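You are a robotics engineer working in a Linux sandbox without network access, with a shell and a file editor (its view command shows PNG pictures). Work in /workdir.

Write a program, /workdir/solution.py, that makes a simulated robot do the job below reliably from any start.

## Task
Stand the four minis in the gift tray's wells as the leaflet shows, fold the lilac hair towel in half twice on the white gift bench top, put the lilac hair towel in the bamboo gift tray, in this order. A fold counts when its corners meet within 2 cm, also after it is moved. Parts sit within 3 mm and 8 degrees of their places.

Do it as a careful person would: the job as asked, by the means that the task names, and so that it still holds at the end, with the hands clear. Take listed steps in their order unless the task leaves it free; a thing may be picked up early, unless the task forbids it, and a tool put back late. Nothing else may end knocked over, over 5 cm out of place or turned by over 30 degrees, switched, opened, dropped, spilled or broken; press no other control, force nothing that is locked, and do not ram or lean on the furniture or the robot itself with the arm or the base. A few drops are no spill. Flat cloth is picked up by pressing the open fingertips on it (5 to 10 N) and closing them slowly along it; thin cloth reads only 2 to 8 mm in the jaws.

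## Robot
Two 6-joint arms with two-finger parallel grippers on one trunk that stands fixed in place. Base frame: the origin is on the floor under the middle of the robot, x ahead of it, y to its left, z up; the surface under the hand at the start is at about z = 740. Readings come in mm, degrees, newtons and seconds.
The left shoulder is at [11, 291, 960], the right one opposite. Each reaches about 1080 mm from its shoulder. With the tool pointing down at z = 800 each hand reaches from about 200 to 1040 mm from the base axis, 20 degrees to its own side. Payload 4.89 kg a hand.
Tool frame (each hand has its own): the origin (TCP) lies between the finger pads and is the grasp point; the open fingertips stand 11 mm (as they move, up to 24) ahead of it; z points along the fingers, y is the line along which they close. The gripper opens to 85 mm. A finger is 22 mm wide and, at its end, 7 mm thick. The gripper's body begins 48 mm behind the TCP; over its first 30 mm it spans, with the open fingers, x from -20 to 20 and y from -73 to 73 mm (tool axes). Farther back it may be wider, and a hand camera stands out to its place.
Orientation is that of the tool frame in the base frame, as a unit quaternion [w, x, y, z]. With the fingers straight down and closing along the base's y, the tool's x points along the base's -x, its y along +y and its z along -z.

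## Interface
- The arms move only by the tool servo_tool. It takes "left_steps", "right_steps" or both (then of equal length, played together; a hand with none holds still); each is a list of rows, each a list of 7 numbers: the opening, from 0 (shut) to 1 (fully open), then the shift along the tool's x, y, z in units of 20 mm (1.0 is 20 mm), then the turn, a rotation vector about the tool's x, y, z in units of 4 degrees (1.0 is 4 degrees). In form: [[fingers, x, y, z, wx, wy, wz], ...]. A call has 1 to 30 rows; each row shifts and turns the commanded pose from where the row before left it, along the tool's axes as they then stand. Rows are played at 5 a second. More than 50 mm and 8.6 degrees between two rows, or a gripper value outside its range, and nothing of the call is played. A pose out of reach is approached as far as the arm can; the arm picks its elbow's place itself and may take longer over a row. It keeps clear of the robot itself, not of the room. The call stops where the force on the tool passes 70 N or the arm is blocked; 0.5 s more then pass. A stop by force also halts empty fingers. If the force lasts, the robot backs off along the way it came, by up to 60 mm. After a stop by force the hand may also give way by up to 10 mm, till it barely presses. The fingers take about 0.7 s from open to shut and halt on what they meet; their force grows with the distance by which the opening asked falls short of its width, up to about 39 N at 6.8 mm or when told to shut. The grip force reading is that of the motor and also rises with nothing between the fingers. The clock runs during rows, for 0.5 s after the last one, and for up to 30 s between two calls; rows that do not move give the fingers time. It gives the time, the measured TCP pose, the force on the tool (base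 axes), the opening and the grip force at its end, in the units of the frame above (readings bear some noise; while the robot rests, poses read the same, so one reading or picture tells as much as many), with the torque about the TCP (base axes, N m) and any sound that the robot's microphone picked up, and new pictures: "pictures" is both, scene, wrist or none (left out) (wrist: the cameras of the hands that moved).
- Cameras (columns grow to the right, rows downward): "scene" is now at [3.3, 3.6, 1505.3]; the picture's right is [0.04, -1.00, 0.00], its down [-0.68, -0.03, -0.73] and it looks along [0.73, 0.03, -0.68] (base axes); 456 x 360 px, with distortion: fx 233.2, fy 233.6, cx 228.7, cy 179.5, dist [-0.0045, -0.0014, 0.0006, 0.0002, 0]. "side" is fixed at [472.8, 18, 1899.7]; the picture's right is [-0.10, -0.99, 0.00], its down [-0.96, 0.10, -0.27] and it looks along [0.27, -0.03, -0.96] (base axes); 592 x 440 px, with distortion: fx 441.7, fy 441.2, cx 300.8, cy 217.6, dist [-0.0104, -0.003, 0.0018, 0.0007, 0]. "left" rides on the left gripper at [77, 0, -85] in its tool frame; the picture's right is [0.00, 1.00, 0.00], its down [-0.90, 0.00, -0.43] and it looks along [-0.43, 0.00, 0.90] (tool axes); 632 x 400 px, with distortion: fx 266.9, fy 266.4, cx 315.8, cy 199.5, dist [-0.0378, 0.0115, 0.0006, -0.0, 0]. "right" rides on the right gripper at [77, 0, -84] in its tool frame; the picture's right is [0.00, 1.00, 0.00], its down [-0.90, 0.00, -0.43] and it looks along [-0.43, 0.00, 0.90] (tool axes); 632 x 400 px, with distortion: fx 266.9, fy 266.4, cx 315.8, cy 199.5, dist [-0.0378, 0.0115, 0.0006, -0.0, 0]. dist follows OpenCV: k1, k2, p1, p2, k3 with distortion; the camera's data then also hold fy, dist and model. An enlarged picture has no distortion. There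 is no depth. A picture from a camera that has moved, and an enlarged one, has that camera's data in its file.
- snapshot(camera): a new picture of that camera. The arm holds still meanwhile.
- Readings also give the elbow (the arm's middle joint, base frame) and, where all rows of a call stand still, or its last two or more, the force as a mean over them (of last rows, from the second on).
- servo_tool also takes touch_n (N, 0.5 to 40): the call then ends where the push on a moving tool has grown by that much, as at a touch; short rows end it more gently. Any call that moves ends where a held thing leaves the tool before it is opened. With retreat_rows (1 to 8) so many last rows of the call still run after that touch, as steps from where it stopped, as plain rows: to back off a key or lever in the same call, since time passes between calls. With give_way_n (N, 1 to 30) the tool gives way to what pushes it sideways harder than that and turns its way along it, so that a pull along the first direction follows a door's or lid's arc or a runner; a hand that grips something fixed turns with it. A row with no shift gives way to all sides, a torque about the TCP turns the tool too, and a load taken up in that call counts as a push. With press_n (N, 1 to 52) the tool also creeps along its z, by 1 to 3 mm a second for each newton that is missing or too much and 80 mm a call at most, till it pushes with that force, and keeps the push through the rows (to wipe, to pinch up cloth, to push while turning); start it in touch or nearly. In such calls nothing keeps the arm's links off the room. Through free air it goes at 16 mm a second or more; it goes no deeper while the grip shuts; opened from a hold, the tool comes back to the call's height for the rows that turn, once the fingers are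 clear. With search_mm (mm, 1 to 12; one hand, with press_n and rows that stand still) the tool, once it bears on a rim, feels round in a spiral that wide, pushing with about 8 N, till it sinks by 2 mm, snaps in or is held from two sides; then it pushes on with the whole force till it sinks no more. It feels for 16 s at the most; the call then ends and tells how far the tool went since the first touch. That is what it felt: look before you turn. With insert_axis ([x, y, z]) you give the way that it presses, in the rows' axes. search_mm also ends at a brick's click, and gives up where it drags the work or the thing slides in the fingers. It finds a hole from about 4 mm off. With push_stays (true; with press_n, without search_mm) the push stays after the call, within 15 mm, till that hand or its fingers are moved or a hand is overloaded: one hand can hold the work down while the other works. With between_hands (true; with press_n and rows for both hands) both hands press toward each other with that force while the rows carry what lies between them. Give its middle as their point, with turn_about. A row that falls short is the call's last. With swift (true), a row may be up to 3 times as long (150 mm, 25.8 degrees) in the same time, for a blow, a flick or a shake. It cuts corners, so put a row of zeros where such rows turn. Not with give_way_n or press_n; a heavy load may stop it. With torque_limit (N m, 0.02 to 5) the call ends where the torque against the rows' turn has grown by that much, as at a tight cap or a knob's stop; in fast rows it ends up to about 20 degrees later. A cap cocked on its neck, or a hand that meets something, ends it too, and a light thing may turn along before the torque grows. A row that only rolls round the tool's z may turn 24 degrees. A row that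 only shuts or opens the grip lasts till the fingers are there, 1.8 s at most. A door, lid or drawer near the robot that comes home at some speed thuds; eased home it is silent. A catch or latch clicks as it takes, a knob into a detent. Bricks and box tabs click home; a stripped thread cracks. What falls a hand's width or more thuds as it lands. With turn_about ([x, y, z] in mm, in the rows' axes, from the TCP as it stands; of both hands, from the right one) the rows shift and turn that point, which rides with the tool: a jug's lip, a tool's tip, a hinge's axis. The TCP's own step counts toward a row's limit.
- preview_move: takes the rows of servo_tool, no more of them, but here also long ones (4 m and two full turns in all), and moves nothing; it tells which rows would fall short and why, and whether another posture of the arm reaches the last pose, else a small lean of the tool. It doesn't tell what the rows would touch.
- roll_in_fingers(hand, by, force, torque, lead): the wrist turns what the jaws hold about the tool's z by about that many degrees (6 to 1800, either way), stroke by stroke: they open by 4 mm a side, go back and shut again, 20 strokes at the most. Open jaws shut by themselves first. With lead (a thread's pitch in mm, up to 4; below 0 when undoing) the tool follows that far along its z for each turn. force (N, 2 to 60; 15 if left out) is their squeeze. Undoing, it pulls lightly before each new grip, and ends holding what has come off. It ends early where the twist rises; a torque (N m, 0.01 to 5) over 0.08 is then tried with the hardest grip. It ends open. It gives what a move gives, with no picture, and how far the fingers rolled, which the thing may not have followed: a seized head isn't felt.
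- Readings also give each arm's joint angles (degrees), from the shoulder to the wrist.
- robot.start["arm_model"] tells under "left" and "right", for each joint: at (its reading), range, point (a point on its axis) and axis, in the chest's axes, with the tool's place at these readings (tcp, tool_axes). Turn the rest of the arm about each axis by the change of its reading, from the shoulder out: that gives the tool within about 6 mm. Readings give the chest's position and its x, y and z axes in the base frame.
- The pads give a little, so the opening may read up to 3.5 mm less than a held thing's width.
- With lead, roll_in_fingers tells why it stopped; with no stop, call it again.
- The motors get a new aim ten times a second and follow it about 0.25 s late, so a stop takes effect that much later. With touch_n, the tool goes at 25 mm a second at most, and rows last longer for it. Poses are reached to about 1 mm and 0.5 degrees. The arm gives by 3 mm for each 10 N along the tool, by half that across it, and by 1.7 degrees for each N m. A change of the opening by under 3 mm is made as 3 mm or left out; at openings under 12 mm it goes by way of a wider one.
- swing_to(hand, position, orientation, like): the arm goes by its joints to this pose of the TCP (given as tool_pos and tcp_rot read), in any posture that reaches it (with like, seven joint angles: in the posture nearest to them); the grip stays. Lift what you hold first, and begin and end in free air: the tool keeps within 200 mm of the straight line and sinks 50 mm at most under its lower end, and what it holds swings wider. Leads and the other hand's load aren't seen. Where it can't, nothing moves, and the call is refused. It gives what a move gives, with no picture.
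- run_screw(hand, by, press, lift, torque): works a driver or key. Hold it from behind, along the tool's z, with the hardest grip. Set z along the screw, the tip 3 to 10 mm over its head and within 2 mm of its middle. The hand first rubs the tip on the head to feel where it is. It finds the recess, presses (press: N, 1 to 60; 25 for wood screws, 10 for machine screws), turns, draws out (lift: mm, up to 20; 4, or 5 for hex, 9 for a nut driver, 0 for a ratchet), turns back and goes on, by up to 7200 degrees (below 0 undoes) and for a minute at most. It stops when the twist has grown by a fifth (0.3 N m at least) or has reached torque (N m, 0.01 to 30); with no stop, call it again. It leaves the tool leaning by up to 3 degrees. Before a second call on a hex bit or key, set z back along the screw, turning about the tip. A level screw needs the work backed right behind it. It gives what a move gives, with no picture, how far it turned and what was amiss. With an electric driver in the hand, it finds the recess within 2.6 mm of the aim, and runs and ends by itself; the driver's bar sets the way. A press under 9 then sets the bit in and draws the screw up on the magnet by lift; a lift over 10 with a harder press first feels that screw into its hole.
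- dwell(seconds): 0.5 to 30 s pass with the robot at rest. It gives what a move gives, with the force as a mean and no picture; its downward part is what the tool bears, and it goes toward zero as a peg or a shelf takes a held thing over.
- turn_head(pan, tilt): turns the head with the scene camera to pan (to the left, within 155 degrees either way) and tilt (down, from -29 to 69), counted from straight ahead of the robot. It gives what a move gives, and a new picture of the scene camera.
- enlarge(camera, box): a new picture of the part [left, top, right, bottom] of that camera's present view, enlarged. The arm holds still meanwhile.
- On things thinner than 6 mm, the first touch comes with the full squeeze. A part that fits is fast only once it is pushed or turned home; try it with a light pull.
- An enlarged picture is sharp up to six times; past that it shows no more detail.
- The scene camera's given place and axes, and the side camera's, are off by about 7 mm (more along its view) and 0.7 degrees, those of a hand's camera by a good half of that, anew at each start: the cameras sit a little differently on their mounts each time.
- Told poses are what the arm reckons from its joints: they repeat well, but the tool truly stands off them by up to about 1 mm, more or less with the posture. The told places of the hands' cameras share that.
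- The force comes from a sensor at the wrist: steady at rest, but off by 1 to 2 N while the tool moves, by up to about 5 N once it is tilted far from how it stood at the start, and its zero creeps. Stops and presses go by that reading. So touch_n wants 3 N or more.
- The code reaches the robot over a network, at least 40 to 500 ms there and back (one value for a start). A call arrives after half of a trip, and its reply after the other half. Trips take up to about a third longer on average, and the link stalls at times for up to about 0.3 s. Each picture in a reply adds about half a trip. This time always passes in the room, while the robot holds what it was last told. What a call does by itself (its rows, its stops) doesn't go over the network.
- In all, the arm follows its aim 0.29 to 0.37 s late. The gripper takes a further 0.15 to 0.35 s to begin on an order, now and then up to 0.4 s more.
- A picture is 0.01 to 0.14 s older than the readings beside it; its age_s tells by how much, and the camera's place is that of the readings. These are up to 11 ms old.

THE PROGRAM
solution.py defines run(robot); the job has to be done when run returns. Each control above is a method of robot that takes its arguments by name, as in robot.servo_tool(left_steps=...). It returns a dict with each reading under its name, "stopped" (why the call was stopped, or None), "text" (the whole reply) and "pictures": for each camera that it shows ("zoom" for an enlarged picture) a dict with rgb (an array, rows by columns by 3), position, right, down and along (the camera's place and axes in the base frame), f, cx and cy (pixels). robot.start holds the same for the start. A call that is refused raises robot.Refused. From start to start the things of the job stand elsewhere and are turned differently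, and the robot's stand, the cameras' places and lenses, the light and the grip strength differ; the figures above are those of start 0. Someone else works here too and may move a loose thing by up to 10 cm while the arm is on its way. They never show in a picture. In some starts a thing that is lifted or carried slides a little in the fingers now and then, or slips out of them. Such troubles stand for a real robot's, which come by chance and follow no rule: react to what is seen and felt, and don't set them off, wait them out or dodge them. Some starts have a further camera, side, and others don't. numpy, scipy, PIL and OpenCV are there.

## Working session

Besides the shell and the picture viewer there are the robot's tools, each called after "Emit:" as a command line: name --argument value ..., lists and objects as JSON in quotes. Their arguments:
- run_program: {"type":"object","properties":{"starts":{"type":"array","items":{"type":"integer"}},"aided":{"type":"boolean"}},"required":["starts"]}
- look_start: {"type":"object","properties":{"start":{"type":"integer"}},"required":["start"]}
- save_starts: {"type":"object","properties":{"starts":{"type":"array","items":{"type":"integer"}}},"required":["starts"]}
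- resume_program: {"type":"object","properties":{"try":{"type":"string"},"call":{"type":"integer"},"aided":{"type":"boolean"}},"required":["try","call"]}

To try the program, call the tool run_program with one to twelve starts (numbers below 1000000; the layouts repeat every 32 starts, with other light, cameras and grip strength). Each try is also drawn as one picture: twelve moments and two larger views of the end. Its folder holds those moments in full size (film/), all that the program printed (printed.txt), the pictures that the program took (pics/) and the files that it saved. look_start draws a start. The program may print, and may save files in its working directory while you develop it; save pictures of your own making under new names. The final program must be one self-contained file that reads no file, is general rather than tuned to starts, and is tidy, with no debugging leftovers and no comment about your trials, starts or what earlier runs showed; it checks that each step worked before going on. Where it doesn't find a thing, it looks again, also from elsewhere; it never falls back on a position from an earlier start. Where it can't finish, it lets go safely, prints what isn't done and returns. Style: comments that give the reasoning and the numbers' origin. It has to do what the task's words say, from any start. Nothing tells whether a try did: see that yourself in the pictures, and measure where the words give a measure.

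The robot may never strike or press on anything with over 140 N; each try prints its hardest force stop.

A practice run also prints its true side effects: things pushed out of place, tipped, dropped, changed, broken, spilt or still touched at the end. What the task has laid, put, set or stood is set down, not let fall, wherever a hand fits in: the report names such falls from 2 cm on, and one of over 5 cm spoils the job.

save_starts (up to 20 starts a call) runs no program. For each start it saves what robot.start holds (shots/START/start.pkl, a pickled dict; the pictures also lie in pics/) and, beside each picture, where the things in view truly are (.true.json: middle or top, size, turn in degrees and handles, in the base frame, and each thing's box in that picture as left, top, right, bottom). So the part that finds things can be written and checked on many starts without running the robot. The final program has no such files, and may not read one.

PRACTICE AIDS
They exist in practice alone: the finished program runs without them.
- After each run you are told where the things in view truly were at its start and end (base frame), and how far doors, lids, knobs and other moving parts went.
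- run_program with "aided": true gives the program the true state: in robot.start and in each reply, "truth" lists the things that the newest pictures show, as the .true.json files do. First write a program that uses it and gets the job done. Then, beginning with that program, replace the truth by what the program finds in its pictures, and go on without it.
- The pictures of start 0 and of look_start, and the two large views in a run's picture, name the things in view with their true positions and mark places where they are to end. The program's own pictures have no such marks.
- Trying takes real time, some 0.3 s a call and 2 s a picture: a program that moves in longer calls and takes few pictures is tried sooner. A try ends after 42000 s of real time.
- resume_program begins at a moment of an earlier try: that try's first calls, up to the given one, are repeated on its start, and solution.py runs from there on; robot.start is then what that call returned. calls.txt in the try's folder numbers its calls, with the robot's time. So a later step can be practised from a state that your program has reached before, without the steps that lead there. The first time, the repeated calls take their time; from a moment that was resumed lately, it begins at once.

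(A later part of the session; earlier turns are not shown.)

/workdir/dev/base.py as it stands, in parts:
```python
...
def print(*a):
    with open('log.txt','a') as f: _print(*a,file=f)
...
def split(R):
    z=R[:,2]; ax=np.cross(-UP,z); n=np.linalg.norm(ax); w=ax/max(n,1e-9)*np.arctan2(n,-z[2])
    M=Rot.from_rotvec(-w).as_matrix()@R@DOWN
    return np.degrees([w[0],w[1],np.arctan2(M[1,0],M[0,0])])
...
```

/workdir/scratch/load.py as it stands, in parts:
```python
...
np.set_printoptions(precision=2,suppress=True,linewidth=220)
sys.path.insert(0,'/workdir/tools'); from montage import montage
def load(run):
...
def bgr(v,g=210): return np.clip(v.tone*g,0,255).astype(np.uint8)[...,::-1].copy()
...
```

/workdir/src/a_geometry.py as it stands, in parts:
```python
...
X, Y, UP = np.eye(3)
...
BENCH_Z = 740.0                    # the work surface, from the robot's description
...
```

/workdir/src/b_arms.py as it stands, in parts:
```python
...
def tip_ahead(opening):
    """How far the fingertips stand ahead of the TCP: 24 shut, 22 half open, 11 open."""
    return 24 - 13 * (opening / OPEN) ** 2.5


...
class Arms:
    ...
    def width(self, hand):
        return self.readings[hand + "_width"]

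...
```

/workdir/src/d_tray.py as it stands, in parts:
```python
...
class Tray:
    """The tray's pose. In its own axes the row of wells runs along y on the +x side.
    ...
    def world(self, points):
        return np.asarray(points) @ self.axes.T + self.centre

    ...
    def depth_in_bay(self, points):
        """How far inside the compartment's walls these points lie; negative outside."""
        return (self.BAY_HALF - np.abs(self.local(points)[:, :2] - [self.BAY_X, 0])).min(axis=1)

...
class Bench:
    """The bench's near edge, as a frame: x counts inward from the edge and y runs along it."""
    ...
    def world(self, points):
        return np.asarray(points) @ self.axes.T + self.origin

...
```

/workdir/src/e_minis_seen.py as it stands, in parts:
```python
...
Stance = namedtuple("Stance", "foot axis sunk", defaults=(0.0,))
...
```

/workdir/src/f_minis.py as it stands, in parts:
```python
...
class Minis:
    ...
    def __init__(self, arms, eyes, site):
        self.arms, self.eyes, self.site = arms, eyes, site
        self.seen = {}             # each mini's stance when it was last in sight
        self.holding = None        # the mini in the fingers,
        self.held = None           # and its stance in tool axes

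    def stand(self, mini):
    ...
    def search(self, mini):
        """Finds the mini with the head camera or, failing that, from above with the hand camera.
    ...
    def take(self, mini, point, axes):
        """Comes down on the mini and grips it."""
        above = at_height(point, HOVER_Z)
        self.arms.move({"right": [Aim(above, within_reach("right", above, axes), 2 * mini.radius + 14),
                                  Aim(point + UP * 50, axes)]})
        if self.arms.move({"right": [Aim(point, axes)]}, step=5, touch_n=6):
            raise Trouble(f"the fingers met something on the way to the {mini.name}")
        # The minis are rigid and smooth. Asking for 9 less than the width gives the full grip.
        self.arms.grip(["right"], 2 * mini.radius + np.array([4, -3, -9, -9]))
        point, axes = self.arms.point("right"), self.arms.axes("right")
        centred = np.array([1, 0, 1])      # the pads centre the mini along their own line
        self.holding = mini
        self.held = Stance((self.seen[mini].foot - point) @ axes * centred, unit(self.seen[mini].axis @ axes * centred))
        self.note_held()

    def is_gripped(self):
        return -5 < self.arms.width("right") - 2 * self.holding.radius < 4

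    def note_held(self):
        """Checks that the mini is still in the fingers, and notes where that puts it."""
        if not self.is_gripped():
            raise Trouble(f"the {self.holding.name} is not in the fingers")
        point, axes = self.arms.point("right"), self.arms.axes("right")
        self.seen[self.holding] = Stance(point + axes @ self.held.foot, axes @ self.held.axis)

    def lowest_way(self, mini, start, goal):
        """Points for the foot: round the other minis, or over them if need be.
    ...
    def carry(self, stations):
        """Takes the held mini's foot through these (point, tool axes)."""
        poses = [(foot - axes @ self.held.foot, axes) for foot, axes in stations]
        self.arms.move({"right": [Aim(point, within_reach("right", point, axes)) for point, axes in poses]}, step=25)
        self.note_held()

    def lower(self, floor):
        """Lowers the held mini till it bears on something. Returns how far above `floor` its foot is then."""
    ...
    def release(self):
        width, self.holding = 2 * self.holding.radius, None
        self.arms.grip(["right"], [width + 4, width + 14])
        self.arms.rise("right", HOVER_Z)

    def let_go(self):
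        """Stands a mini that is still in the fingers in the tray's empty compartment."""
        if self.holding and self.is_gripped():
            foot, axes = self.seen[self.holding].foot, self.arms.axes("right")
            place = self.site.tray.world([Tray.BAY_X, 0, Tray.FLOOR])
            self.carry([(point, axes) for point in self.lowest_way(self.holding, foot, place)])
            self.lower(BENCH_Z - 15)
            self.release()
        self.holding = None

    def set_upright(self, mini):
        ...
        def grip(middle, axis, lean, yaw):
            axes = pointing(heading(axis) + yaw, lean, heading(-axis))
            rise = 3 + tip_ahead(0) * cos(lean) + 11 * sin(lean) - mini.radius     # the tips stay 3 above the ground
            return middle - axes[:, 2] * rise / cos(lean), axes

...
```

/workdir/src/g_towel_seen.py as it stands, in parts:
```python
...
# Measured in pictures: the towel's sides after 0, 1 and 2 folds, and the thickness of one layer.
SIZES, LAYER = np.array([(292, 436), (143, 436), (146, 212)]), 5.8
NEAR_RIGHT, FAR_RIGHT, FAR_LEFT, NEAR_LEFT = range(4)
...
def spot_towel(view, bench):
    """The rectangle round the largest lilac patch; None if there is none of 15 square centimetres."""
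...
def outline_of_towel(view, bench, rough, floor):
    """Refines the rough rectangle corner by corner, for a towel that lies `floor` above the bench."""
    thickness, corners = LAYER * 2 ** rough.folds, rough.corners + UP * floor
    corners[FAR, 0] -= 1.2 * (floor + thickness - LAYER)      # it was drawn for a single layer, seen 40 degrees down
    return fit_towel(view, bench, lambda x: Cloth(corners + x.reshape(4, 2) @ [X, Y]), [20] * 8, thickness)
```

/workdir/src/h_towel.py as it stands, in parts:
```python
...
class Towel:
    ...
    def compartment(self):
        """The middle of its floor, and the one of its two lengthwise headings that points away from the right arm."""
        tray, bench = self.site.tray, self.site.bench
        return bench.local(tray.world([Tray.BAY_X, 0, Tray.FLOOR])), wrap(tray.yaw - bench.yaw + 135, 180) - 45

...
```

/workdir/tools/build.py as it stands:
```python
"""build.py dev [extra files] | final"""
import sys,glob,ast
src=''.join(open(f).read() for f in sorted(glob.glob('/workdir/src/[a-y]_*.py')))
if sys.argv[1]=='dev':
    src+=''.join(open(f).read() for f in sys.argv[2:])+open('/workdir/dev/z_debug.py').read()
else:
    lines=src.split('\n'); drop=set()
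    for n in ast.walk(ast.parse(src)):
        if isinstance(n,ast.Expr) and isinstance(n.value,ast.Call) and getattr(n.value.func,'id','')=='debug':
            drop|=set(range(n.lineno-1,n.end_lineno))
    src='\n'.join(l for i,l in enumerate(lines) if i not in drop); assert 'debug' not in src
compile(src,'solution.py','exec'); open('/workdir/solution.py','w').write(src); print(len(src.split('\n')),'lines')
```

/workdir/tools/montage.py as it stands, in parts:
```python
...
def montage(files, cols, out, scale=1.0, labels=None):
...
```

```bash
cd /workdir && python3 tools/build.py dev; grep -B1 -A1 "set upright" runs/*/log.txt | cut -c1-170 | grep -v "^--" | head -60; cat > scratch/t34.py <<'E'
exec(open('/workdir/scratch/load.py').read())
import re
for d in sorted(glob.glob('/workdir/runs/026*')):
    L=open(d+'/log.txt').read(); V=load(d.split('/')[-1])
    c=[float(x) for x in re.search(r'calibrated \[(.*?)\]',L).group(1).split()]; bench=Bench(c[3],c[4]); tray=Tray(*c[:3])
    for p in [int(p) for p in re.findall(r' p(\d+) t\d+\] towel',L)]:
        if V[p-1].camera!='scene' or 'scene' not in V[p-1].file: continue
        rough=spot_towel(V[p-1],bench)
        if rough is None: continue
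        dep=tray.depth_in_bay(bench.world(rough.corners)).min()
        if rough.folds==2 and dep>-100:
            cloth,s=outline_of_towel(V[p],bench,rough,6)
            print(d[-4:],p,round(dep),cloth.depths.round(),cloth.widths.round(),s,round(cloth.misfit),tray.depth_in_bay(bench.world(cloth.corners)).round())
E
python3 scratch/t34.py
```

```text
1732 lines
runs/022_start327/log.txt-[c18 p11 t170] seen green shampoo [ 742.1 -182.5  763. ] [0.9 0.5 0. ]
runs/022_start327/log.txt:[c18 p11 t170] set upright 0 0 60
runs/022_start327/log.txt-[c22 p11 t180] TROUBLE stopped in row 6 (right hand): the held thing left the tool; the commanded pose is now the measured one
runs/022_start327/log.txt-[c30 p15 t198] seen green shampoo [ 742.5 -184.6  763. ] [ 0.9  0.5 -0. ]
runs/022_start327/log.txt:[c30 p15 t198] set upright 0 0 60
runs/022_start327/log.txt-[c34 p15 t208] TROUBLE stopped in row 5 (right hand): the held thing left the tool; the commanded pose is now the measured one
runs/022_start327/log.txt-[c42 p19 t225] seen green shampoo [ 742.6 -183.6  763. ] [0.9 0.5 0. ]
runs/022_start327/log.txt:[c42 p19 t225] set upright 0 0 75
runs/022_start327/log.txt-[c47 p19 t241] lowered [-84.1  85.4  17.1] [-0.2, 0.2, 0.3]
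runs/022_start327/log.txt-[c53 p21 t254] seen green shampoo [ 806.7 -181.3  763.1] [-0.2  1.  -0. ]
runs/022_start327/log.txt:[c53 p21 t254] set upright 60 0 0
runs/022_start327/log.txt-[c58 p21 t274] lowered [-95.2 128.5   0.9] [-1.0, 0.3, -0.3]
runs/026_start2064/log.txt-[c34 p17 t65] seen green shampoo [ 795.2 -249.   763. ] [-0.7  0.7  0. ]
runs/026_start2064/log.txt:[c34 p17 t65] set upright 0 0 0
runs/026_start2064/log.txt-[c39 p17 t82] lowered [ 122.4 -163.4   16.6] [-0.2, 0.2, 0.0]
runs/026_start2064/log.txt-[c45 p19 t94] seen green shampoo [ 838.6 -290.4  762.6] [-0.7  0.7  0. ]
runs/026_start2064/log.txt:[c45 p19 t94] set upright 60 0 0
runs/026_start2064/log.txt-[c50 p19 t112] lowered [  92.7 -129.8    0.1] [1.0, 1.1, 0.5]
runs/026_start4194/log.txt-[c85 p34 t185] seen brown hair oil [ 925.8 -582.9  753. ] [-0.5 -0.9  0. ]
runs/026_start4194/log.txt:[c85 p34 t185] set upright 60 0 30
runs/026_start4194/log.txt-[c89 p34 t202] TROUBLE stopped in row 23 (right hand): the held thing left the tool; the commanded pose is now the measured one
runs/026_start4194/log.txt-[c99 p39 t223] seen brown hair oil [ 920.1 -338.7  759. ] [ 0.3 -0.9  0. ]
runs/026_start4194/log.txt:[c99 p39 t223] set upright 0 0 -15
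runs/026_start4194/log.txt-[c104 p39 t240] lowered [127.9   9.4  13.6] [0.7, 0.2, 1.5]
runs/026_start4194/log.txt-[c110 p41 t250] seen brown hair oil [ 910.8 -288.4  759.6] [ 0.1 -1.  -0. ]
runs/026_start4194/log.txt:[c110 p41 t250] set upright 60 0 0
runs/026_start4194/log.txt-[c112 p41 t259] TROUBLE the fingers met something on the way to the brown hair oil
runs/026_start4194/log.txt-[c122 p46 t282] seen brown hair oil [ 910.7 -288.   759.6] [ 0.1 -1.  -0. ]
runs/026_start4194/log.txt:[c122 p46 t282] set upright 60 0 0
runs/026_start4194/log.txt-[c124 p46 t290] TROUBLE the fingers met something on the way to the brown hair oil
runs/026_start4194/log.txt-[c134 p51 t312] seen brown hair oil [ 910.8 -288.4  759.6] [ 0.1 -1.  -0. ]
runs/026_start4194/log.txt:[c134 p51 t312] set upright 60 0 0
runs/026_start4194/log.txt-[c139 p51 t332] lowered [129.8 -24.1   1.8] [-0.2, 0.1, 1.4]
2064 114 1 [207. 197.] [152. 156.] 0.91 15 [21. 27. 10. 16.]
3212 87 -2 [207. 193.] [144. 149.] 0.965 19 [22. 26. 18. 22.]
4000 88 -4 [206. 200.] [146. 148.] 0.93 12 [22. 27. 15. 19.]
4035 99 -5 [208. 200.] [151. 152.] 0.94 12 [22. 26. 14. 17.]
4069 92 -8 [210. 208.] [151. 153.] 0.965 7 [21. 25. 11. 16.]
4104 90 -7 [210. 207.] [149. 153.] 0.98 7 [21. 25. 11. 18.]
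4138 86 -2 [208. 196.] [149. 149.] 0.92 16 [23. 26. 19. 19.]
4138 88 -2 [208. 196.] [149. 149.] 0.92 16 [23. 25. 19. 19.]
4138 90 -2 [208. 195.] [149. 149.] 0.92 17 [23. 25. 19. 19.]
4138 92 -2 [208. 195.] [149. 149.] 0.92 17 [23. 25. 19. 19.]
4138 94 1 [208. 196.] [149. 149.] 0.92 16 [23. 26. 19. 19.]
4173 95 -11 [216. 203.] [144. 146.] 0.98 9 [21. 19. 16. 21.]
4194 117 -26 [150. 133.] [217. 220.] 0.875 13 [24.  9.  5. 15.]
4230 89 -19 [216. 211.] [146. 152.] 0.95 6 [25. 15.  9. 21.]
```

Emit:
resume_program --try "026_start4194" --call 124

```text
start 4194: the program ran to its end; ended at 810 s after 236 calls; force stops 0; side effects: none; picture: runs/028_start4194/film.png
truly, at the start (base frame, mm): bamboo gift tray middle [880.0, -323.0, 756.0], turned -179.0 degrees; green mini shampoo bottle middle [825.0, -618.0, 784.0], turned 72.0 degrees; orange mini conditioner bottle middle [753.0, -571.0, 784.0], turned -126.0 degrees; brown mini hair oil bottle middle [934.0, -572.0, 774.0], turned 178.0 degrees; pink mini hair mask jar middle [859.0, -541.0, 763.0], turned 100.0 degrees; lilac hair towel middle [880.0, 70.0, 743.0], its own corners [[698.0, -118.0, 743.0], [985.0, -171.0, 743.0], [1065.0, 260.0, 743.0], [771.0, 312.0, 745.0]], 99% lying open; white gift bench top top [960.0, -100.0, 740.0], turned -90.0 degrees; bamboo gift tray top [912.0, -323.0, 746.0], turned -179.0 degrees
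truly, at the end (base frame, mm): bamboo gift tray middle [880.0, -323.0, 756.0], turned -179.0 degrees; green mini shampoo bottle middle [784.0, -418.0, 790.0], turned -179.0 degrees; orange mini conditioner bottle middle [783.0, -357.0, 790.0], turned -180.0 degrees; brown mini hair oil bottle middle [782.0, -298.0, 780.0], turned 179.0 degrees; pink mini hair mask jar middle [781.0, -236.0, 769.0], turned -179.0 degrees; lilac hair towel middle [921.0, -314.0, 759.0], its own corners [[985.0, -202.0, 761.0], [981.0, -208.0, 769.0], [987.0, -210.0, 749.0], [984.0, -203.0, 755.0]], 25% lying open; white gift bench top top [960.0, -100.0, 740.0], turned -90.0 degrees; bamboo gift tray top [912.0, -323.0, 746.0], turned -179.0 degrees
Done.
```

```bash
cd /workdir && grep -E "TROUBLE|upright|lowered|in tray" runs/028_start4194/log.txt | cut -c1-200; sed -i 's/(146, 212)\]/(146, 208)]/' src/g_towel_seen.py && python3 tools/build.py dev; grep -E "TROUBLE" runs/026*/log.txt | cut -c1-200; grep -v "true None" runs/026_start2064/log.txt | head -30 | cut -c1-160
```

```text
[c34 p18 t378] set upright 50 0 0
[c39 p18 t398] lowered [129.5 -24.9   0.6] [-0.2, 0.3, 1.7]
[c56 p23 t437] lowered [0.2 0.2 0.2] [-0.8, 0.3, 1.7]
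[c80 p30 t489] lowered [0.5 1.2 0.2] [-0.7, 0.6, 1.5]
[c228 p81 t787] in tray [[34.0, 99.0], [-118.0, 99.0], [-99.0, -125.0], [35.0, -115.0]] 3.4335701262772176
1732 lines
runs/026_start2064/log.txt:[c24 p12 t46] TROUBLE stopped in row 24 (right hand): the held thing left the tool; the commanded pose is now the measured one
runs/026_start2064/log.txt:[c66 p25 t155] TROUBLE the green shampoo has slid in the fingers
runs/026_start2064/log.txt:[c163 p56 t342] TROUBLE stopped in row 7 (right hand): the held thing left the tool; the commanded pose is now the measured one
runs/026_start4035/log.txt:[c62 p22 t126] TROUBLE the orange conditioner has slid in the fingers
runs/026_start4035/log.txt:[c126 p42 t256] TROUBLE stopped in row 25 (right hand): the held thing left the tool; the commanded pose is now the measured one
runs/026_start4138/log.txt:[c248 p86 t454] TROUBLE the towel lies rumpled or askew: its sides are up to 56 mm off
runs/026_start4138/log.txt:[c250 p88 t454] TROUBLE the towel lies rumpled or askew: its sides are up to 57 mm off
runs/026_start4138/log.txt:[c252 p90 t454] TROUBLE the towel lies rumpled or askew: its sides are up to 29 mm off
runs/026_start4138/log.txt:[c254 p92 t454] TROUBLE the towel lies rumpled or askew: its sides are up to 31 mm off
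runs/026_start4173/log.txt:[c50 p20 t106] TROUBLE the orange conditioner has slid in the fingers
runs/026_start4194/log.txt:[c75 p29 t164] TROUBLE stopped in row 6 (right hand): the held thing left the tool; the commanded pose is now the measured one
runs/026_start4194/log.txt:[c89 p34 t202] TROUBLE stopped in row 23 (right hand): the held thing left the tool; the commanded pose is now the measured one
runs/026_start4194/log.txt:[c112 p41 t259] TROUBLE the fingers met something on the way to the brown hair oil
runs/026_start4194/log.txt:[c124 p46 t290] TROUBLE the fingers met something on the way to the brown hair oil
[c13 p7 t25] calibrated [ 809.7 -225.1   89.6  650.2    0.1   -2.6    2.1    2.2    0.5   -0.1    0.    -4.   -10.6   -0.5    0.1    0.1    0. ] 0.9418777943368
[c15 p9 t25] seen green shampoo [ 829.2 -513.6  740. ] 
[c17 p10 t31] seen green shampoo [ 828.4 -513.5  740. ] 
[c17 p10 t31] label -124.5 1.5
[c17 p10 t31] plan 124.18907240378445 0.0 0 30
[c19 p11 t34] seen green shampoo [ 828.2 -513.6  740. ] 
[c24 p12 t46] TROUBLE stopped in row 24 (right hand): the held thing left the tool; the commanded pose is now the measured one
[c28 p14 t51] seen green shampoo [ 796.  -248.3  763. ] [-0.7  0.7  0. ]
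[c30 p15 t57] seen green shampoo [ 795.6 -249.2  763. ] [-0.7  0.7  0. ]
[c32 p16 t60] tray [-1.2  0.   0. ] [ 809.3 -225.4   89.5] 0.92
[c32 p16 t60] seen green shampoo [ 795.2 -249.   763. ] [-0.7  0.7  0. ]
[c34 p17 t65] tray [0. 0. 0.] [ 809.5 -225.1   89.5] 0.92
[c34 p17 t65] seen green shampoo [ 795.2 -249.   763. ] [-0.7  0.7  0. ]
[c34 p17 t65] set upright 0 0 0
[c39 p17 t82] lowered [ 122.4 -163.4   16.6] [-0.2, 0.2, 0.0]
[c43 p18 t90] tray [0. 0. 0.] [ 809.5 -225.4   89.6] 0.95
[c43 p18 t90] seen green shampoo [ 838.5 -290.4  762.6] [-0.7  0.7  0. ]
[c45 p19 t94] tray [0. 0. 0.] [ 809.7 -225.1   89.7] 0.94
[c45 p19 t94] seen green shampoo [ 838.6 -290.4  762.6] [-0.7  0.7  0. ]
[c45 p19 t94] set upright 60 0 0
[c50 p19 t112] lowered [  92.7 -129.8    0.1] [1.0, 1.1, 0.5]
[c54 p20 t121] tray [0. 0. 0.] [ 809.8 -225.3   89.5] 0.93
[c54 p20 t121] seen green shampoo [ 810.2 -256.3  746.1] 
[c54 p20 t121] label 139.5 33.5
[c56 p21 t126] tray [0. 0. 0.] [ 809.4 -224.8   89.5] 0.93
[c56 p21 t126] seen green shampoo [ 810.5 -256.3  746. ] 
[c56 p21 t126] label 176.0 3.0
[c58 p22 t133] tray [0. 0. 0.] [ 808.9 -225.1   89.7] 0.95
[c58 p22 t133] seen green shampoo [ 810.1 -256.8  746. ] 
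[c58 p22 t133] label 175.5 2.5
```

Emit:
resume_program --try "026_start2064" --call 34

```text
start 2064: the program ran to its end; ended at 326 s after 109 calls; force stops 0; side effects: gift shampoo on the floor; picture: runs/029_start2064/film.png
truly, at the start (base frame, mm): bamboo gift tray middle [809.0, -225.0, 756.0], turned 90.0 degrees; green mini shampoo bottle middle [828.0, -513.0, 784.0], turned -34.0 degrees; orange mini conditioner bottle middle [693.0, -501.0, 784.0], turned 90.0 degrees; brown mini hair oil bottle middle [957.0, -425.0, 774.0], turned 5.0 degrees; pink mini hair mask jar middle [814.0, -429.0, 763.0], turned 78.0 degrees; lilac hair towel middle [859.0, 237.0, 743.0], its own corners [[689.0, 38.0, 743.0], [978.0, 3.0, 743.0], [1033.0, 438.0, 743.0], [736.0, 472.0, 745.0]], 99% lying open; white gift bench top top [960.0, 0.0, 740.0], turned -90.0 degrees; bamboo gift tray top [809.0, -257.0, 746.0], turned 90.0 degrees
truly, at the end (base frame, mm): bamboo gift tray middle [809.0, -225.0, 756.0], turned 90.0 degrees; green mini shampoo bottle middle [410.0, -659.0, 17.0], turned -49.0 degrees; orange mini conditioner bottle middle [693.0, -501.0, 784.0], turned 90.0 degrees; brown mini hair oil bottle middle [957.0, -425.0, 774.0], turned 5.0 degrees; pink mini hair mask jar middle [814.0, -429.0, 763.0], turned 78.0 degrees; lilac hair towel middle [859.0, 237.0, 743.0], its own corners [[689.0, 38.0, 743.0], [978.0, 3.0, 743.0], [1033.0, 438.0, 743.0], [736.0, 472.0, 745.0]], 99% lying open; white gift bench top top [960.0, 0.0, 740.0], turned -90.0 degrees; bamboo gift tray top [809.0, -257.0, 746.0], turned 90.0 degrees
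Trouble: stopped in row 24 (right hand): the held thing left the tool; the commanded pose is now the measured one.
Trouble: the green shampoo is not in sight.
Trouble: the green shampoo is not in sight.
Trouble: the green shampoo is not in sight.
Trouble: the green shampoo is not in sight.
Trouble: the green shampoo is not in sight.
Not done: stand the green shampoo in its well; stand the orange conditioner in its well; stand the brown hair oil in its well; stand the pink hair mask in its well; fold the towel once; fold it again; lay it in the tray; see that the minis still stand.
```

```bash
cd /workdir; grep -v "true None" runs/029_start2064/log.txt | head -40 | cut -c1-200; sed -n 45,75p runs/029_start2064/calls.txt; ls runs/029_start2064/film
```

```text
[c14 p7 t91] calibrated [ 809.6 -225.2   89.5  650.4   -0.    -2.9    1.9    1.9    0.5   -0.1    0.1   -4.7  -10.4   -0.6    0.1    0.1    0.1] 0.9612518628912071
[c16 p9 t91] seen green shampoo [ 796.  -248.4  763. ] [-0.7  0.7  0. ]
[c18 p10 t99] seen green shampoo [ 795.1 -249.8  763. ] [-0.7  0.7  0. ]
[c20 p11 t103] tray [-1.2  0.   0. ] [ 809.2 -224.9   89.4] 0.94
[c20 p11 t103] seen green shampoo [ 794.9 -248.4  763. ] [-0.7  0.7  0. ]
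[c22 p12 t108] tray [0. 0. 0.] [ 809.4 -225.3   89.5] 0.91
[c22 p12 t108] seen green shampoo [ 795.2 -249.1  763. ] [-0.7  0.7  0. ]
[c22 p12 t108] set upright 50 0 0
[c27 p12 t127] lowered [  91.7 -130.8    0.1] [1.4, 1.1, 1.5]
[c31 p13 t136] tray [0. 0. 0.] [ 809.5 -224.9   89.5] 0.94
[c31 p13 t136] seen green shampoo [ 809.2 -257.2  746.1] 
[c31 p13 t136] label 176.0 3.0
[c33 p14 t142] tray [0. 0. 0.] [ 808.9 -224.4   89.3] 0.93
[c33 p14 t142] seen green shampoo [ 809.4 -256.8  746.1] 
[c33 p14 t142] label -179.0 4.0
[c35 p15 t149] tray [ 0.  -1.2  0. ] [ 809.  -225.1   89.6] 0.94
[c35 p15 t149] seen green shampoo [ 809.  -257.1  746.1] 
[c35 p15 t149] label -179.0 2.0
[c35 p15 t149] plan 178.61414368981656 0.0 0 30
[c37 p16 t153] tray [0. 0. 0.] [ 809.2 -225.6   89.5] 0.9
[c37 p16 t153] seen green shampoo [ 809.  -257.4  746.1] 
[c42 p17 t167] TROUBLE stopped in row 24 (right hand): the held thing left the tool; the commanded pose is now the measured one
[c56 p24 t198] TROUBLE the green shampoo is not in sight
[c69 p31 t229] TROUBLE the green shampoo is not in sight
[c82 p38 t258] TROUBLE the green shampoo is not in sight
[c95 p45 t289] TROUBLE the green shampoo is not in sight
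[c108 p52 t320] TROUBLE the green shampoo is not in sight
[c109 p52 t326] end, real 550
45 84.9 s servo_tool
46 85.0 s snapshot
47 90.6 s servo_tool
48 90.9 s enlarge
49 91.2 s snapshot
50 92.0 s enlarge
51 99.0 s servo_tool
52 99.1 s snapshot
53 102.6 s servo_tool
54 102.6 s snapshot
55 108.3 s servo_tool
56 108.4 s snapshot
57 114.7 s servo_tool
58 117.6 s servo_tool
59 119.5 s servo_tool
60 124.8 s servo_tool
61 127.4 s servo_tool
62 129.2 s servo_tool
63 130.6 s servo_tool
64 136.1 s servo_tool
65 136.2 s snapshot
66 141.6 s servo_tool
67 141.6 s snapshot
68 148.7 s servo_tool
69 148.8 s snapshot
70 152.8 s servo_tool
71 152.9 s snapshot
72 156.3 s servo_tool
73 159.1 s servo_tool
74 161.6 s servo_tool
75 161.6 s snapshot
00_0s.png
01_25s.png
02_52s.png
03_70s.png
04_91s.png
05_115s.png
06_159s.png
07_182s.png
08_218s.png
09_248s.png
10_294s.png
11_326s.png
```

View /workdir/runs/029_start2064/film.png

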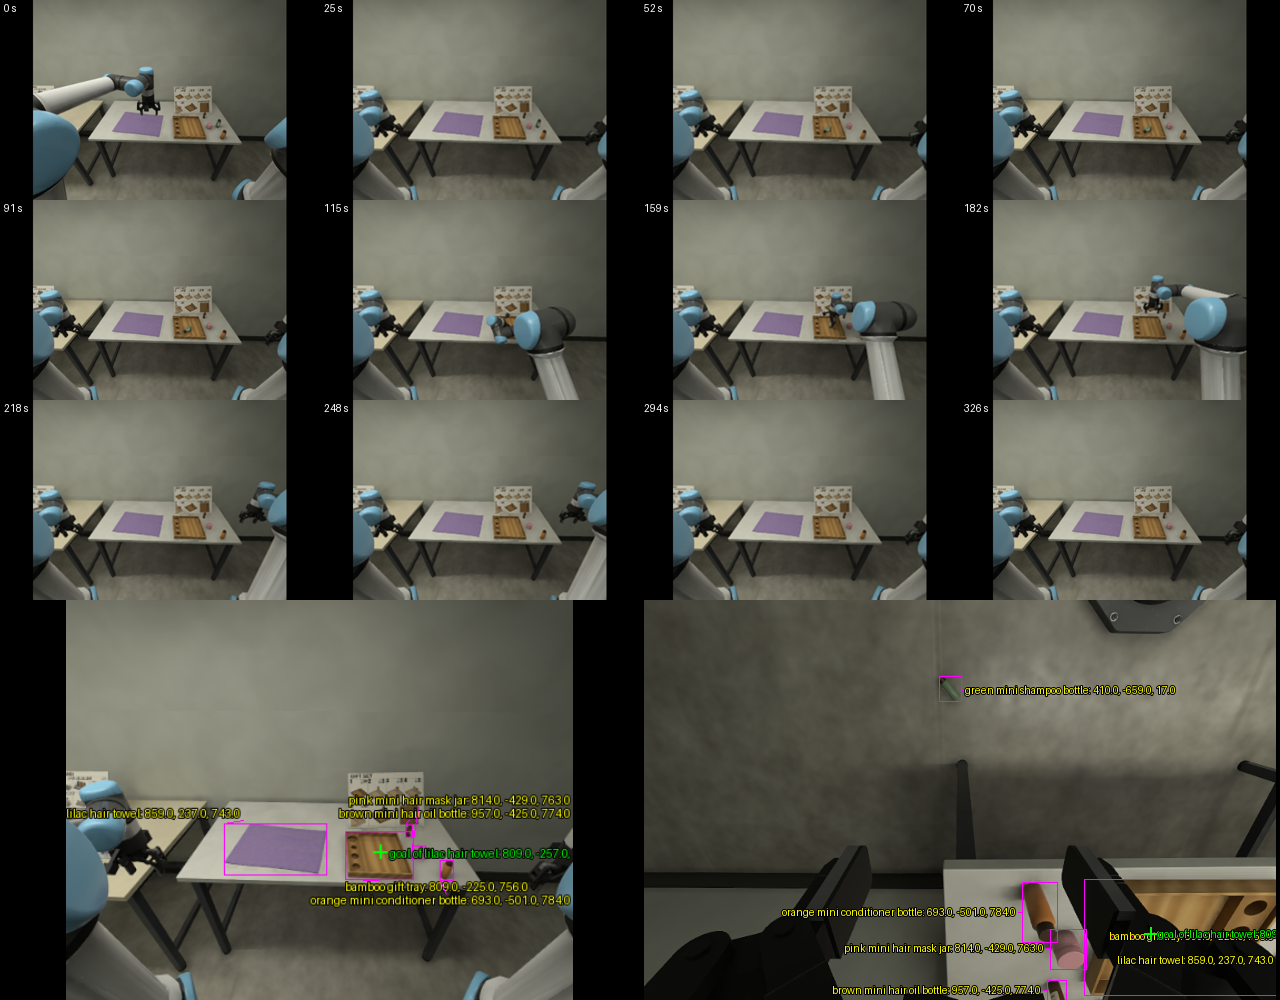

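```bash
cd /workdir && for f in runs/*/log.txt; do grep -v "true None" $f | awk -v f=$(basename $(dirname $f)) '/ seen /{ if(w){print f, "  from", last, " -> ", substr($0,index($0,"seen")+5); w=0}; last=substr($0,index($0,"seen")+5)} /left the tool/{w=1} END{if(w) print f, "from", last, "-> (not seen again)"}'; done | cut -c1-210; ls -d runs/* | wc -l
```

```text
010_start5 from  -> (not seen again)
021_start137   from green shampoo [ 692.4 -439.7  740. ]   ->  green shampoo [ 697.4 -444.5  740. ] 
021_start327   from green shampoo [ 657.7 -434.5  740. ]   ->  green shampoo [ 703.8 -407.4  740. ] 
022_start327   from green shampoo [ 742.1 -182.5  763. ] [0.9 0.5 0. ]  ->  green shampoo [ 743.5 -184.6  763. ] [ 0.9  0.5 -0. ]
022_start327   from green shampoo [ 742.5 -184.6  763. ] [ 0.9  0.5 -0. ]  ->  green shampoo [ 743.6 -183.8  763. ] [0.9 0.5 0. ]
022_start327   from green shampoo [ 792.3 -137.9  746. ]   ->  green shampoo [ 800.6 -142.4  746. ] 
023_start205 from pink hair mask [ 674.7 -209.5  746.1]  -> (not seen again)
023_start327   from green shampoo [ 657.7 -434.4  740. ]   ->  green shampoo [ 757.7 -369.4  740. ] 
024_start1445   from orange conditioner [ 713.1 -571.3  740. ]   ->  orange conditioner [ 786.9 -291.1  746. ] 
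024_start1512   from pink hair mask [ 963.9 -417.9  740. ]   ->  pink hair mask [ 970.1 -429.8  740. ] 
025_start2151   from orange conditioner [ 906.5 -366.4  740. ]   ->  orange conditioner [ 826.9 -363.6  740. ] 
025_start2322   from brown hair oil [ 946.4 -458.6  740. ]   ->  brown hair oil [ 898.8 -448.9  740. ] 
026_start2064   from green shampoo [ 828.2 -513.6  740. ]   ->  green shampoo [ 796.  -248.3  763. ] [-0.7  0.7  0. ]
026_start2064   from pink hair mask [ 815.2 -428.8  740. ]   ->  pink hair mask [ 827.6 -392.8  740. ] 
026_start4035   from pink hair mask [ 686.3 -555.9  740. ]   ->  pink hair mask [ 742.6 -461.9  740. ] 
026_start4194   from brown hair oil [ 933.9 -572.4  740. ]   ->  brown hair oil [ 925.8 -583.7  753. ] [-0.5 -0.9  0. ]
026_start4194   from brown hair oil [ 925.8 -582.9  753. ] [-0.5 -0.9  0. ]  ->  brown hair oil [ 919.8 -339.1  759. ] [ 0.3 -0.9  0. ]
029_start2064 from green shampoo [ 809.  -257.4  746.1]  -> (not seen again)
127
```

```bash
cd /workdir && grep -n "^MINIS" -B8 -A8 src/e_minis_seen.py; grep -n "def look_down" -A14 src/c_camera.py; grep -n "def overview" -A22 src/d_tray.py; sed -n 75,84p runs/029_start2064/calls.txt; cat > scratch/t35.py <<'E'
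exec(open('/workdir/scratch/load.py').read())
V=load('029_start2064')
for p in range(16,22): r=V[p].arms.readings; print(p,V[p].camera,r['t'],r['right_tool_pos'],r['right_width'],r['right_finger_force'],r['right_contact_force'],[ (k,v) for k,v in r.items() if 'sound' in k or 'hear' in k])
montage([bgr(V[17]),bgr(V[18]),bgr(V[19]),bgr(V[20])],2,'/workdir/scratch/m.png',1)
E
python3 scratch/t35.py
```

```text
31-
32-# Sizes are measured in hand camera pictures, as heights above the foot: where the straight body
33-# ends, where the cap begins and where the label lies. `label_tint` is by how much the label's red
34-# tint differs from the body's. `hold` is the TCP's height in the grip: the pads lie on the straight
35-# body while the fingertips stay above the tray's rim.
36-Mini = namedtuple("Mini", "name well colour radius cap_radius shoulder neck height label label_tint hold")
37-
38-# The leaflet's steps 2 to 5, in order. It shows every label facing the jar's end of the row.
39:MINIS = (Mini("green shampoo", 0, is_green, 17.0, 12.5, 69, 75, 89, (31, 62), 0.20, 62),
40-         Mini("orange conditioner", 1, is_orange, 17.0, 12.5, 69, 75, 89, (31, 62), -0.31, 62),
41-         Mini("brown hair oil", 2, is_brown, 13.0, 9.7, 50, 55, 69, (22, 45), -0.48, 52),
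42-         Mini("pink hair mask", 3, is_pink, 23.9, 23.7, 30, 31, 46, (12, 25.5), -0.23, 51))
43-LABEL_YAW = -90.0                  # in the tray's axes
44-BEVEL = 1.4                        # of the foot and of the cap's top
45-
46-# Where a mini's foot is, where its axis points, and how much of it a well hides.
47-Stance = namedtuple("Stance", "foot axis sunk", defaults=(0.0,))
207:    def look_down(self, point, yaw, lean=0.0):
208-        """The right hand camera's view with the open hand at that point. The camera looks toward `yaw`."""
209-        self.arms.move({"right": [Aim(point, within_reach("right", point, pointing(yaw, lean, yaw)), OPEN)]})
210-        return self.look("right")
211-
212-    def close_up(self, camera, points):
213-        """A new, enlarged picture that holds these points; the camera stands as at its last look."""
214-        whole = self.newest[camera]
215-        pixels = whole.project(points)
216-        low, high = pixels.min(axis=0), pixels.max(axis=0)
217-        half = whole.size * np.clip(((high - low) / whole.size).max(), 1 / 6, 1) / 2    # sharp up to six times
218-        middle = np.clip((low + high) / 2, half, whole.size - half)
219-        box = [int(round(edge)) for edge in (*(middle - half), *(middle + half))]
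220-        return self.view(camera, self.arms.call("enlarge", camera=camera, box=box)["pictures"]["zoom"])
221-
223:    def overview(self):
224-        """A sharp head camera view of the tray and its surroundings; turns the head if the tray is not in sight."""
225-        self.arms.rest("right")
226-        for view in self.eyes.look_around():
227-            rough = spot_tray(view)
228-            if rough is not None:
229-                view = self.eyes.close_up("scene", box_around(rough.centre + [0, -110, 40], [200, 270, 50]))
230-                tray = find_tray(view, self.tray)
231-                if tray is not None:
232-                    self.tray = tray
233-                    return view
234-        raise Trouble("the tray is not in sight")
235-
236-    def track_tray(self, view):
237-        """Follows the tray in a new view. Returns whether it is in sight near the place where it was."""
238-        tray = self.tray
239-        lines = tray.silhouette(view.eye), tray.rim(Tray.HALF), tray.rim(Tray.INNER), tray.well_rims()
240-        points, directions = (np.vstack(part) for part in zip(*lines))
241-        shift, share = best_shift(view, tray.world(points), outward(view, tray.world(points), directions @ tray.axes.T))
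242-        if share > 0.6:
243-            self.tray, _ = fit_tray(view, Tray(*tray.pose + shift), (3, 3, 2))
244-        debug("tray", shift, np.round(self.tray.pose, 1), round(share, 2))
245-        return share > 0.6
75 161.6 s snapshot
76 167.0 s servo_tool
77 168.3 s servo_tool
78 171.6 s servo_tool
79 171.7 s snapshot
80 172.5 s enlarge
81 177.7 s servo_tool
82 177.8 s snapshot
83 181.9 s servo_tool
84 182.0 s snapshotTraceback (most recent call last):
  File "/workdir/scratch/t35.py", line 3, in <module>
    for p in range(16,22): r=V[p].arms.readings; print(p,V[p].camera,r['t'],r['right_tool_pos'],r['right_width'],r['right_finger_force'],r['right_contact_force'],[ (k,v) for k,v in r.items() if 'sound' in k or 'hear' in k])
                                                                     ~^^^^^
KeyError: 't'
```

View /workdir/scratch/m.png

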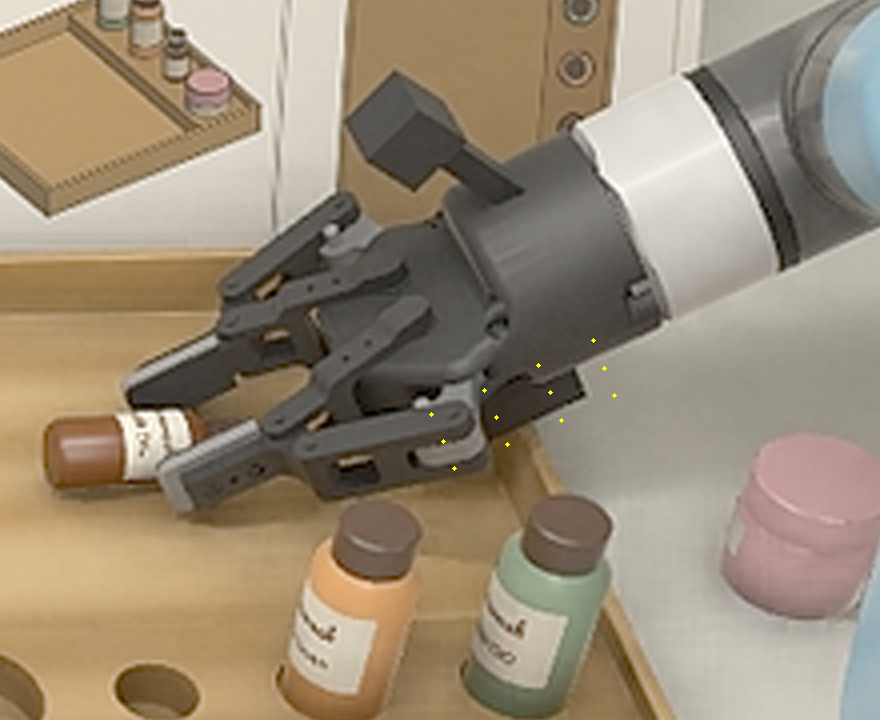

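```bash
cd /workdir && cat > scratch/t35.py <<'E'
exec(open('/workdir/scratch/load.py').read())
V=load('029_start2064')
for p in range(16,22): r=V[p].arms.readings; print(p,V[p].camera,{k:v for k,v in r.items() if k.startswith('right') and 'joint' not in k and 'elbow' not in k and 'rot' not in k})
montage([bgr(V[17]),bgr(V[18]),bgr(V[19]),bgr(V[20])],2,'/workdir/scratch/m.png',1)
E
python3 scratch/t35.py
```

```text
16 right {'right_tool_pos': [808.2, -256.5, 875.4], 'right_contact_force': [0.6, 0.3, 0.1], 'right_ft_torque': [-0.03, 0.09, 0.01], 'right_width': 85.1, 'right_finger_force': 0.1, 'right_mean force': [1.48, 0.96, 0.85]}
17 right {'right_tool_pos': [809.5, -257.9, 808.6], 'right_contact_force': [0.5, 0.3, 0.2], 'right_ft_torque': [-0.03, 0.11, 0.02], 'right_width': 32.9, 'right_finger_force': 35.6, 'right_mean force': [0.47, 0.33, -0.04]}
18 scene {'right_tool_pos': [441.1, -620.2, 999.8], 'right_contact_force': [0.2, 0.4, -0.5], 'right_ft_torque': [-0.05, 0.04, -0.01], 'right_width': 25.2, 'right_finger_force': 2.5, 'right_mean force': [0.47, 0.33, -0.04]}
19 scene {'right_tool_pos': [441.1, -620.2, 999.8], 'right_contact_force': [0.2, 0.4, -0.5], 'right_ft_torque': [-0.05, 0.04, -0.01], 'right_width': 25.2, 'right_finger_force': 2.5, 'right_mean force': [0.47, 0.33, -0.04]}
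20 right {'right_tool_pos': [750.5, -457.0, 969.1], 'right_contact_force': [-0.4, 0.4, 0.0], 'right_ft_torque': [-0.06, -0.04, -0.01], 'right_width': 85.1, 'right_finger_force': 0.1, 'right_mean force': [0.47, 0.33, -0.04]}
21 right {'right_tool_pos': [749.9, -225.0, 970.2], 'right_contact_force': [0.7, -0.4, -0.3], 'right_ft_torque': [0.07, 0.1, 0.02], 'right_width': 85.1, 'right_finger_force': 0.1, 'right_mean force': [0.47, 0.33, -0.04]}
```

View /workdir/scratch/m.png

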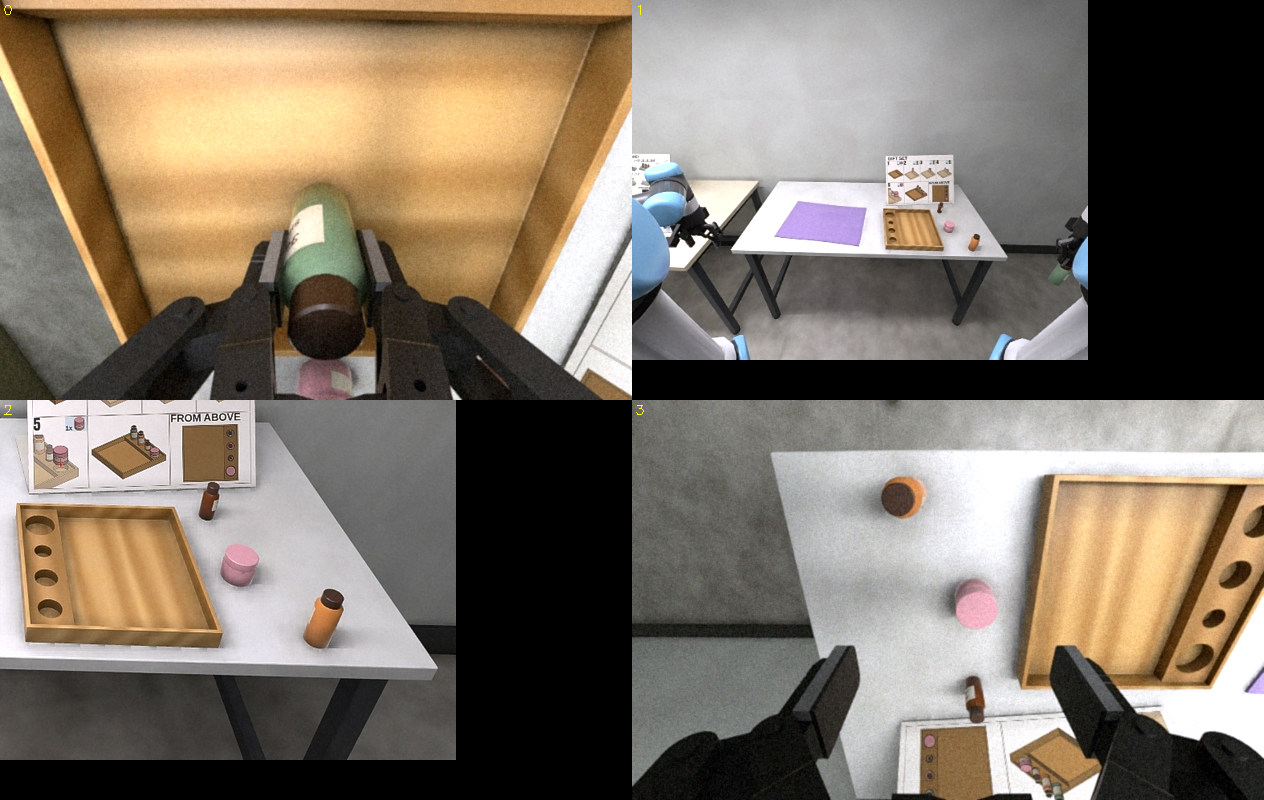

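```bash
cd /workdir && python3 - <<'E'
import sys; sys.path.insert(0,'/workdir/tools'); from sub import sub
sub('f_minis.py','''        self.held = None           # and its stance in tool axes
''','''        self.held = None           # its stance in tool axes,
        self.held_width = 0.0      # and its width where they hold it
''')
sub('f_minis.py','''        self.holding = mini
''','''        self.holding, self.held_width = mini, 2 * mini.radius
''')
sub('f_minis.py','''        return -5 < self.arms.width("right") - 2 * self.holding.radius < 4
''','''        return -5 < self.arms.width("right") - self.held_width < 4      # the pads give by up to 3.5
''')
sub('f_minis.py','''    def let_go(self):
        """Stands a mini that is still in the fingers in the tray's empty compartment."""
        if self.holding and self.is_gripped():
            foot, axes = self.seen[self.holding].foot, self.arms.axes("right")
            place = self.site.tray.world([Tray.BAY_X, 0, Tray.FLOOR])
            self.carry([(point, axes) for point in self.lowest_way(self.holding, foot, place)])
            self.lower(BENCH_Z - 15)
            self.release()
        self.holding = None
''','''    def feel_for_held(self):
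        """Like note_held, after a slip: a bottle may then hang by its narrower cap, so the fingers shut on that."""
        if not self.is_gripped():
            self.held_width = 2 * self.holding.cap_radius
            self.arms.grip(["right"], [self.held_width - 9] * 2)
            upward = UP @ self.arms.axes("right")
            self.held = Stance([0, 0, tip_ahead(0)] - upward * self.holding.neck, upward)
        self.note_held()

    def let_go(self):
        """Stands a mini that is still in the fingers in the tray's compartment, where it cannot roll away.

        Failing that, it is set down where it is. Even fingers that feel empty open before they leave.
        """
        if self.holding is None:
            return
        with suppress(Trouble):
            self.feel_for_held()
            foot, axes = self.seen[self.holding].foot, self.arms.axes("right")
            place = self.site.tray.world([Tray.BAY_X, 0, Tray.FLOOR])
            self.carry([(point, axes) for point in self.lowest_way(self.holding, foot, place)])
        with suppress(Trouble):
            self.feel_for_held()
            self.lower(BENCH_Z - 15)
        self.release()
''')
E
cat tools/build.py | head -60; sed -n 150,222p src/d_tray.py
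```

```text
"""build.py dev [extra files] | final"""
import sys,glob,ast
src=''.join(open(f).read() for f in sorted(glob.glob('/workdir/src/[a-y]_*.py')))
if sys.argv[1]=='dev':
    src+=''.join(open(f).read() for f in sys.argv[2:])+open('/workdir/dev/z_debug.py').read()
else:
    lines=src.split('\n'); drop=set()
    for n in ast.walk(ast.parse(src)):
        if isinstance(n,ast.Expr) and isinstance(n.value,ast.Call) and getattr(n.value.func,'id','')=='debug':
            drop|=set(range(n.lineno-1,n.end_lineno))
    src='\n'.join(l for i,l in enumerate(lines) if i not in drop); assert 'debug' not in src
compile(src,'solution.py','exec'); open('/workdir/solution.py','w').write(src); print(len(src.split('\n')),'lines')
    widths = view.eye[1] + np.arange(-300, 300, 6.0)
    yaws = np.arange(-10, 10.1, 0.5)
    strength = []
    for yaw in yaws:
        points = level_grid(depths, widths, BENCH_Z)
        points[..., 0] -= np.tan(np.radians(yaw)) * (points[..., 1] - view.eye[1])
        pixels = view.project(points)
        light, red, blue = tints(sample(view.tone, pixels))
        plain = view.shows(pixels) & (np.hypot(red, blue) < 0.2)
        drop = np.clip(np.log((light[2:] + 0.05) / (light[:-2] + 0.05)), -0.15, 0.15) * plain[2:] * plain[:-2]
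        strength.append(drop.sum(axis=1) / 0.15)
    strength = np.array(strength)
    profile = strength.max(axis=0)
    if profile.max() < 15:      # 15 samples make 9 cm of clear edge
        return None
    last = np.flatnonzero(profile > max(15, 0.5 * profile.max()))[-1]
    index = max(last - 10, 0) + profile[max(last - 10, 0):last + 1].argmax()
    yaw = yaws[strength[:, index].argmax()]
    return Bench(depths[index] + cell + np.tan(np.radians(yaw)) * view.eye[1], yaw)


def calibrate(hand_views, head_views, tray, bench):
    """Fits the tray, the bench's edge and the mounts of both cameras to all the views at once.

    Views with the wrist at different turns separate the hand camera's place from the tray's.
    The head camera then has to agree with them. The mounts are corrected in place.
    """
    cameras = [(view, slice(5, 11)) for view in hand_views] + [(view, slice(11, 17)) for view in head_views]
    line = level_grid([0], np.arange(-500, 560, 8.0), BENCH_Z)[0]

    def outlines(x, reach):
        for view, part in cameras:
            yield from tray_outlines(view, x, reach, lambda p, part=part: p[part])
            # From in front, the lower edge of the top looks much like the upper one.
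            if reach <= 6 or view.eye[0] > x[3]:
                yield Outline(view, lambda p, v=view, part=part: v.project(Bench(*p[3:5]).world(line), p[part]),
                              outward(view, bench.world(line), -Y), None)

    # The mounts' spreads are the errors that the robot's description gives.
    spread = [30, 30, 10] + [20, 2] + [3, 3, 4, 0.3, 0.3, 0.3] + [5, 5, 9, 0.5, 0.5, 0.5]
    start = np.r_[tray.pose, bench.origin[0], bench.yaw, np.zeros(12)]
    x, _ = fit(outlines, start, spread, (30, 14, 6, 3, 2))
    hand_views[0].mount[:], head_views[0].mount[:] = x[5:11], x[11:17]
    debug("calibrated", np.round(x, 2), _)
    return Tray(*x[:3]), Bench(*x[3:5])


class Site:
    """Keeps track of the tray and the bench's edge."""

    def __init__(self, arms, eyes):
        self.arms, self.eyes = arms, eyes
        self.tray = self.bench = None

    def survey(self):
        """Finds both and calibrates the cameras on them."""
        self.arms.rest(*HANDS)
        head_view = self.overview()
        # The three views are shifted as well as turned; turns alone would not show the camera's roll.
        views = [self.eyes.look_down(self.tray.centre + [x, y, 170], yaw)
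                 for x, y, yaw in ((-60, -70, -100), (30, 0, 0), (-60, 70, 100))]
        bench = spot_bench(views[2], self.tray) or spot_bench(views[0], self.tray)
        if bench is None:
            raise Trouble("the bench's edge is not in sight")
        # The towel will be folded to the tray's left, so the edge is measured there too.
        fold_place = bench.world([0, bench.local(self.tray.centre)[1] + 400, BENCH_Z])
        edge_views = [self.eyes.look_down(fold_place + UP * 150, 100)]
        self.arms.rest("right")
        edge_views.append(self.eyes.close_up("scene", box_around(fold_place, [100, 300, 0])))
        self.tray, self.bench = calibrate(views + edge_views[:1], [head_view, edge_views[1]], self.tray, bench)
        if min(fit_tray(view, self.tray, (3,))[1] for view in (*views, head_view)) < 0.6:
            raise Trouble("the views of the tray do not agree")
```

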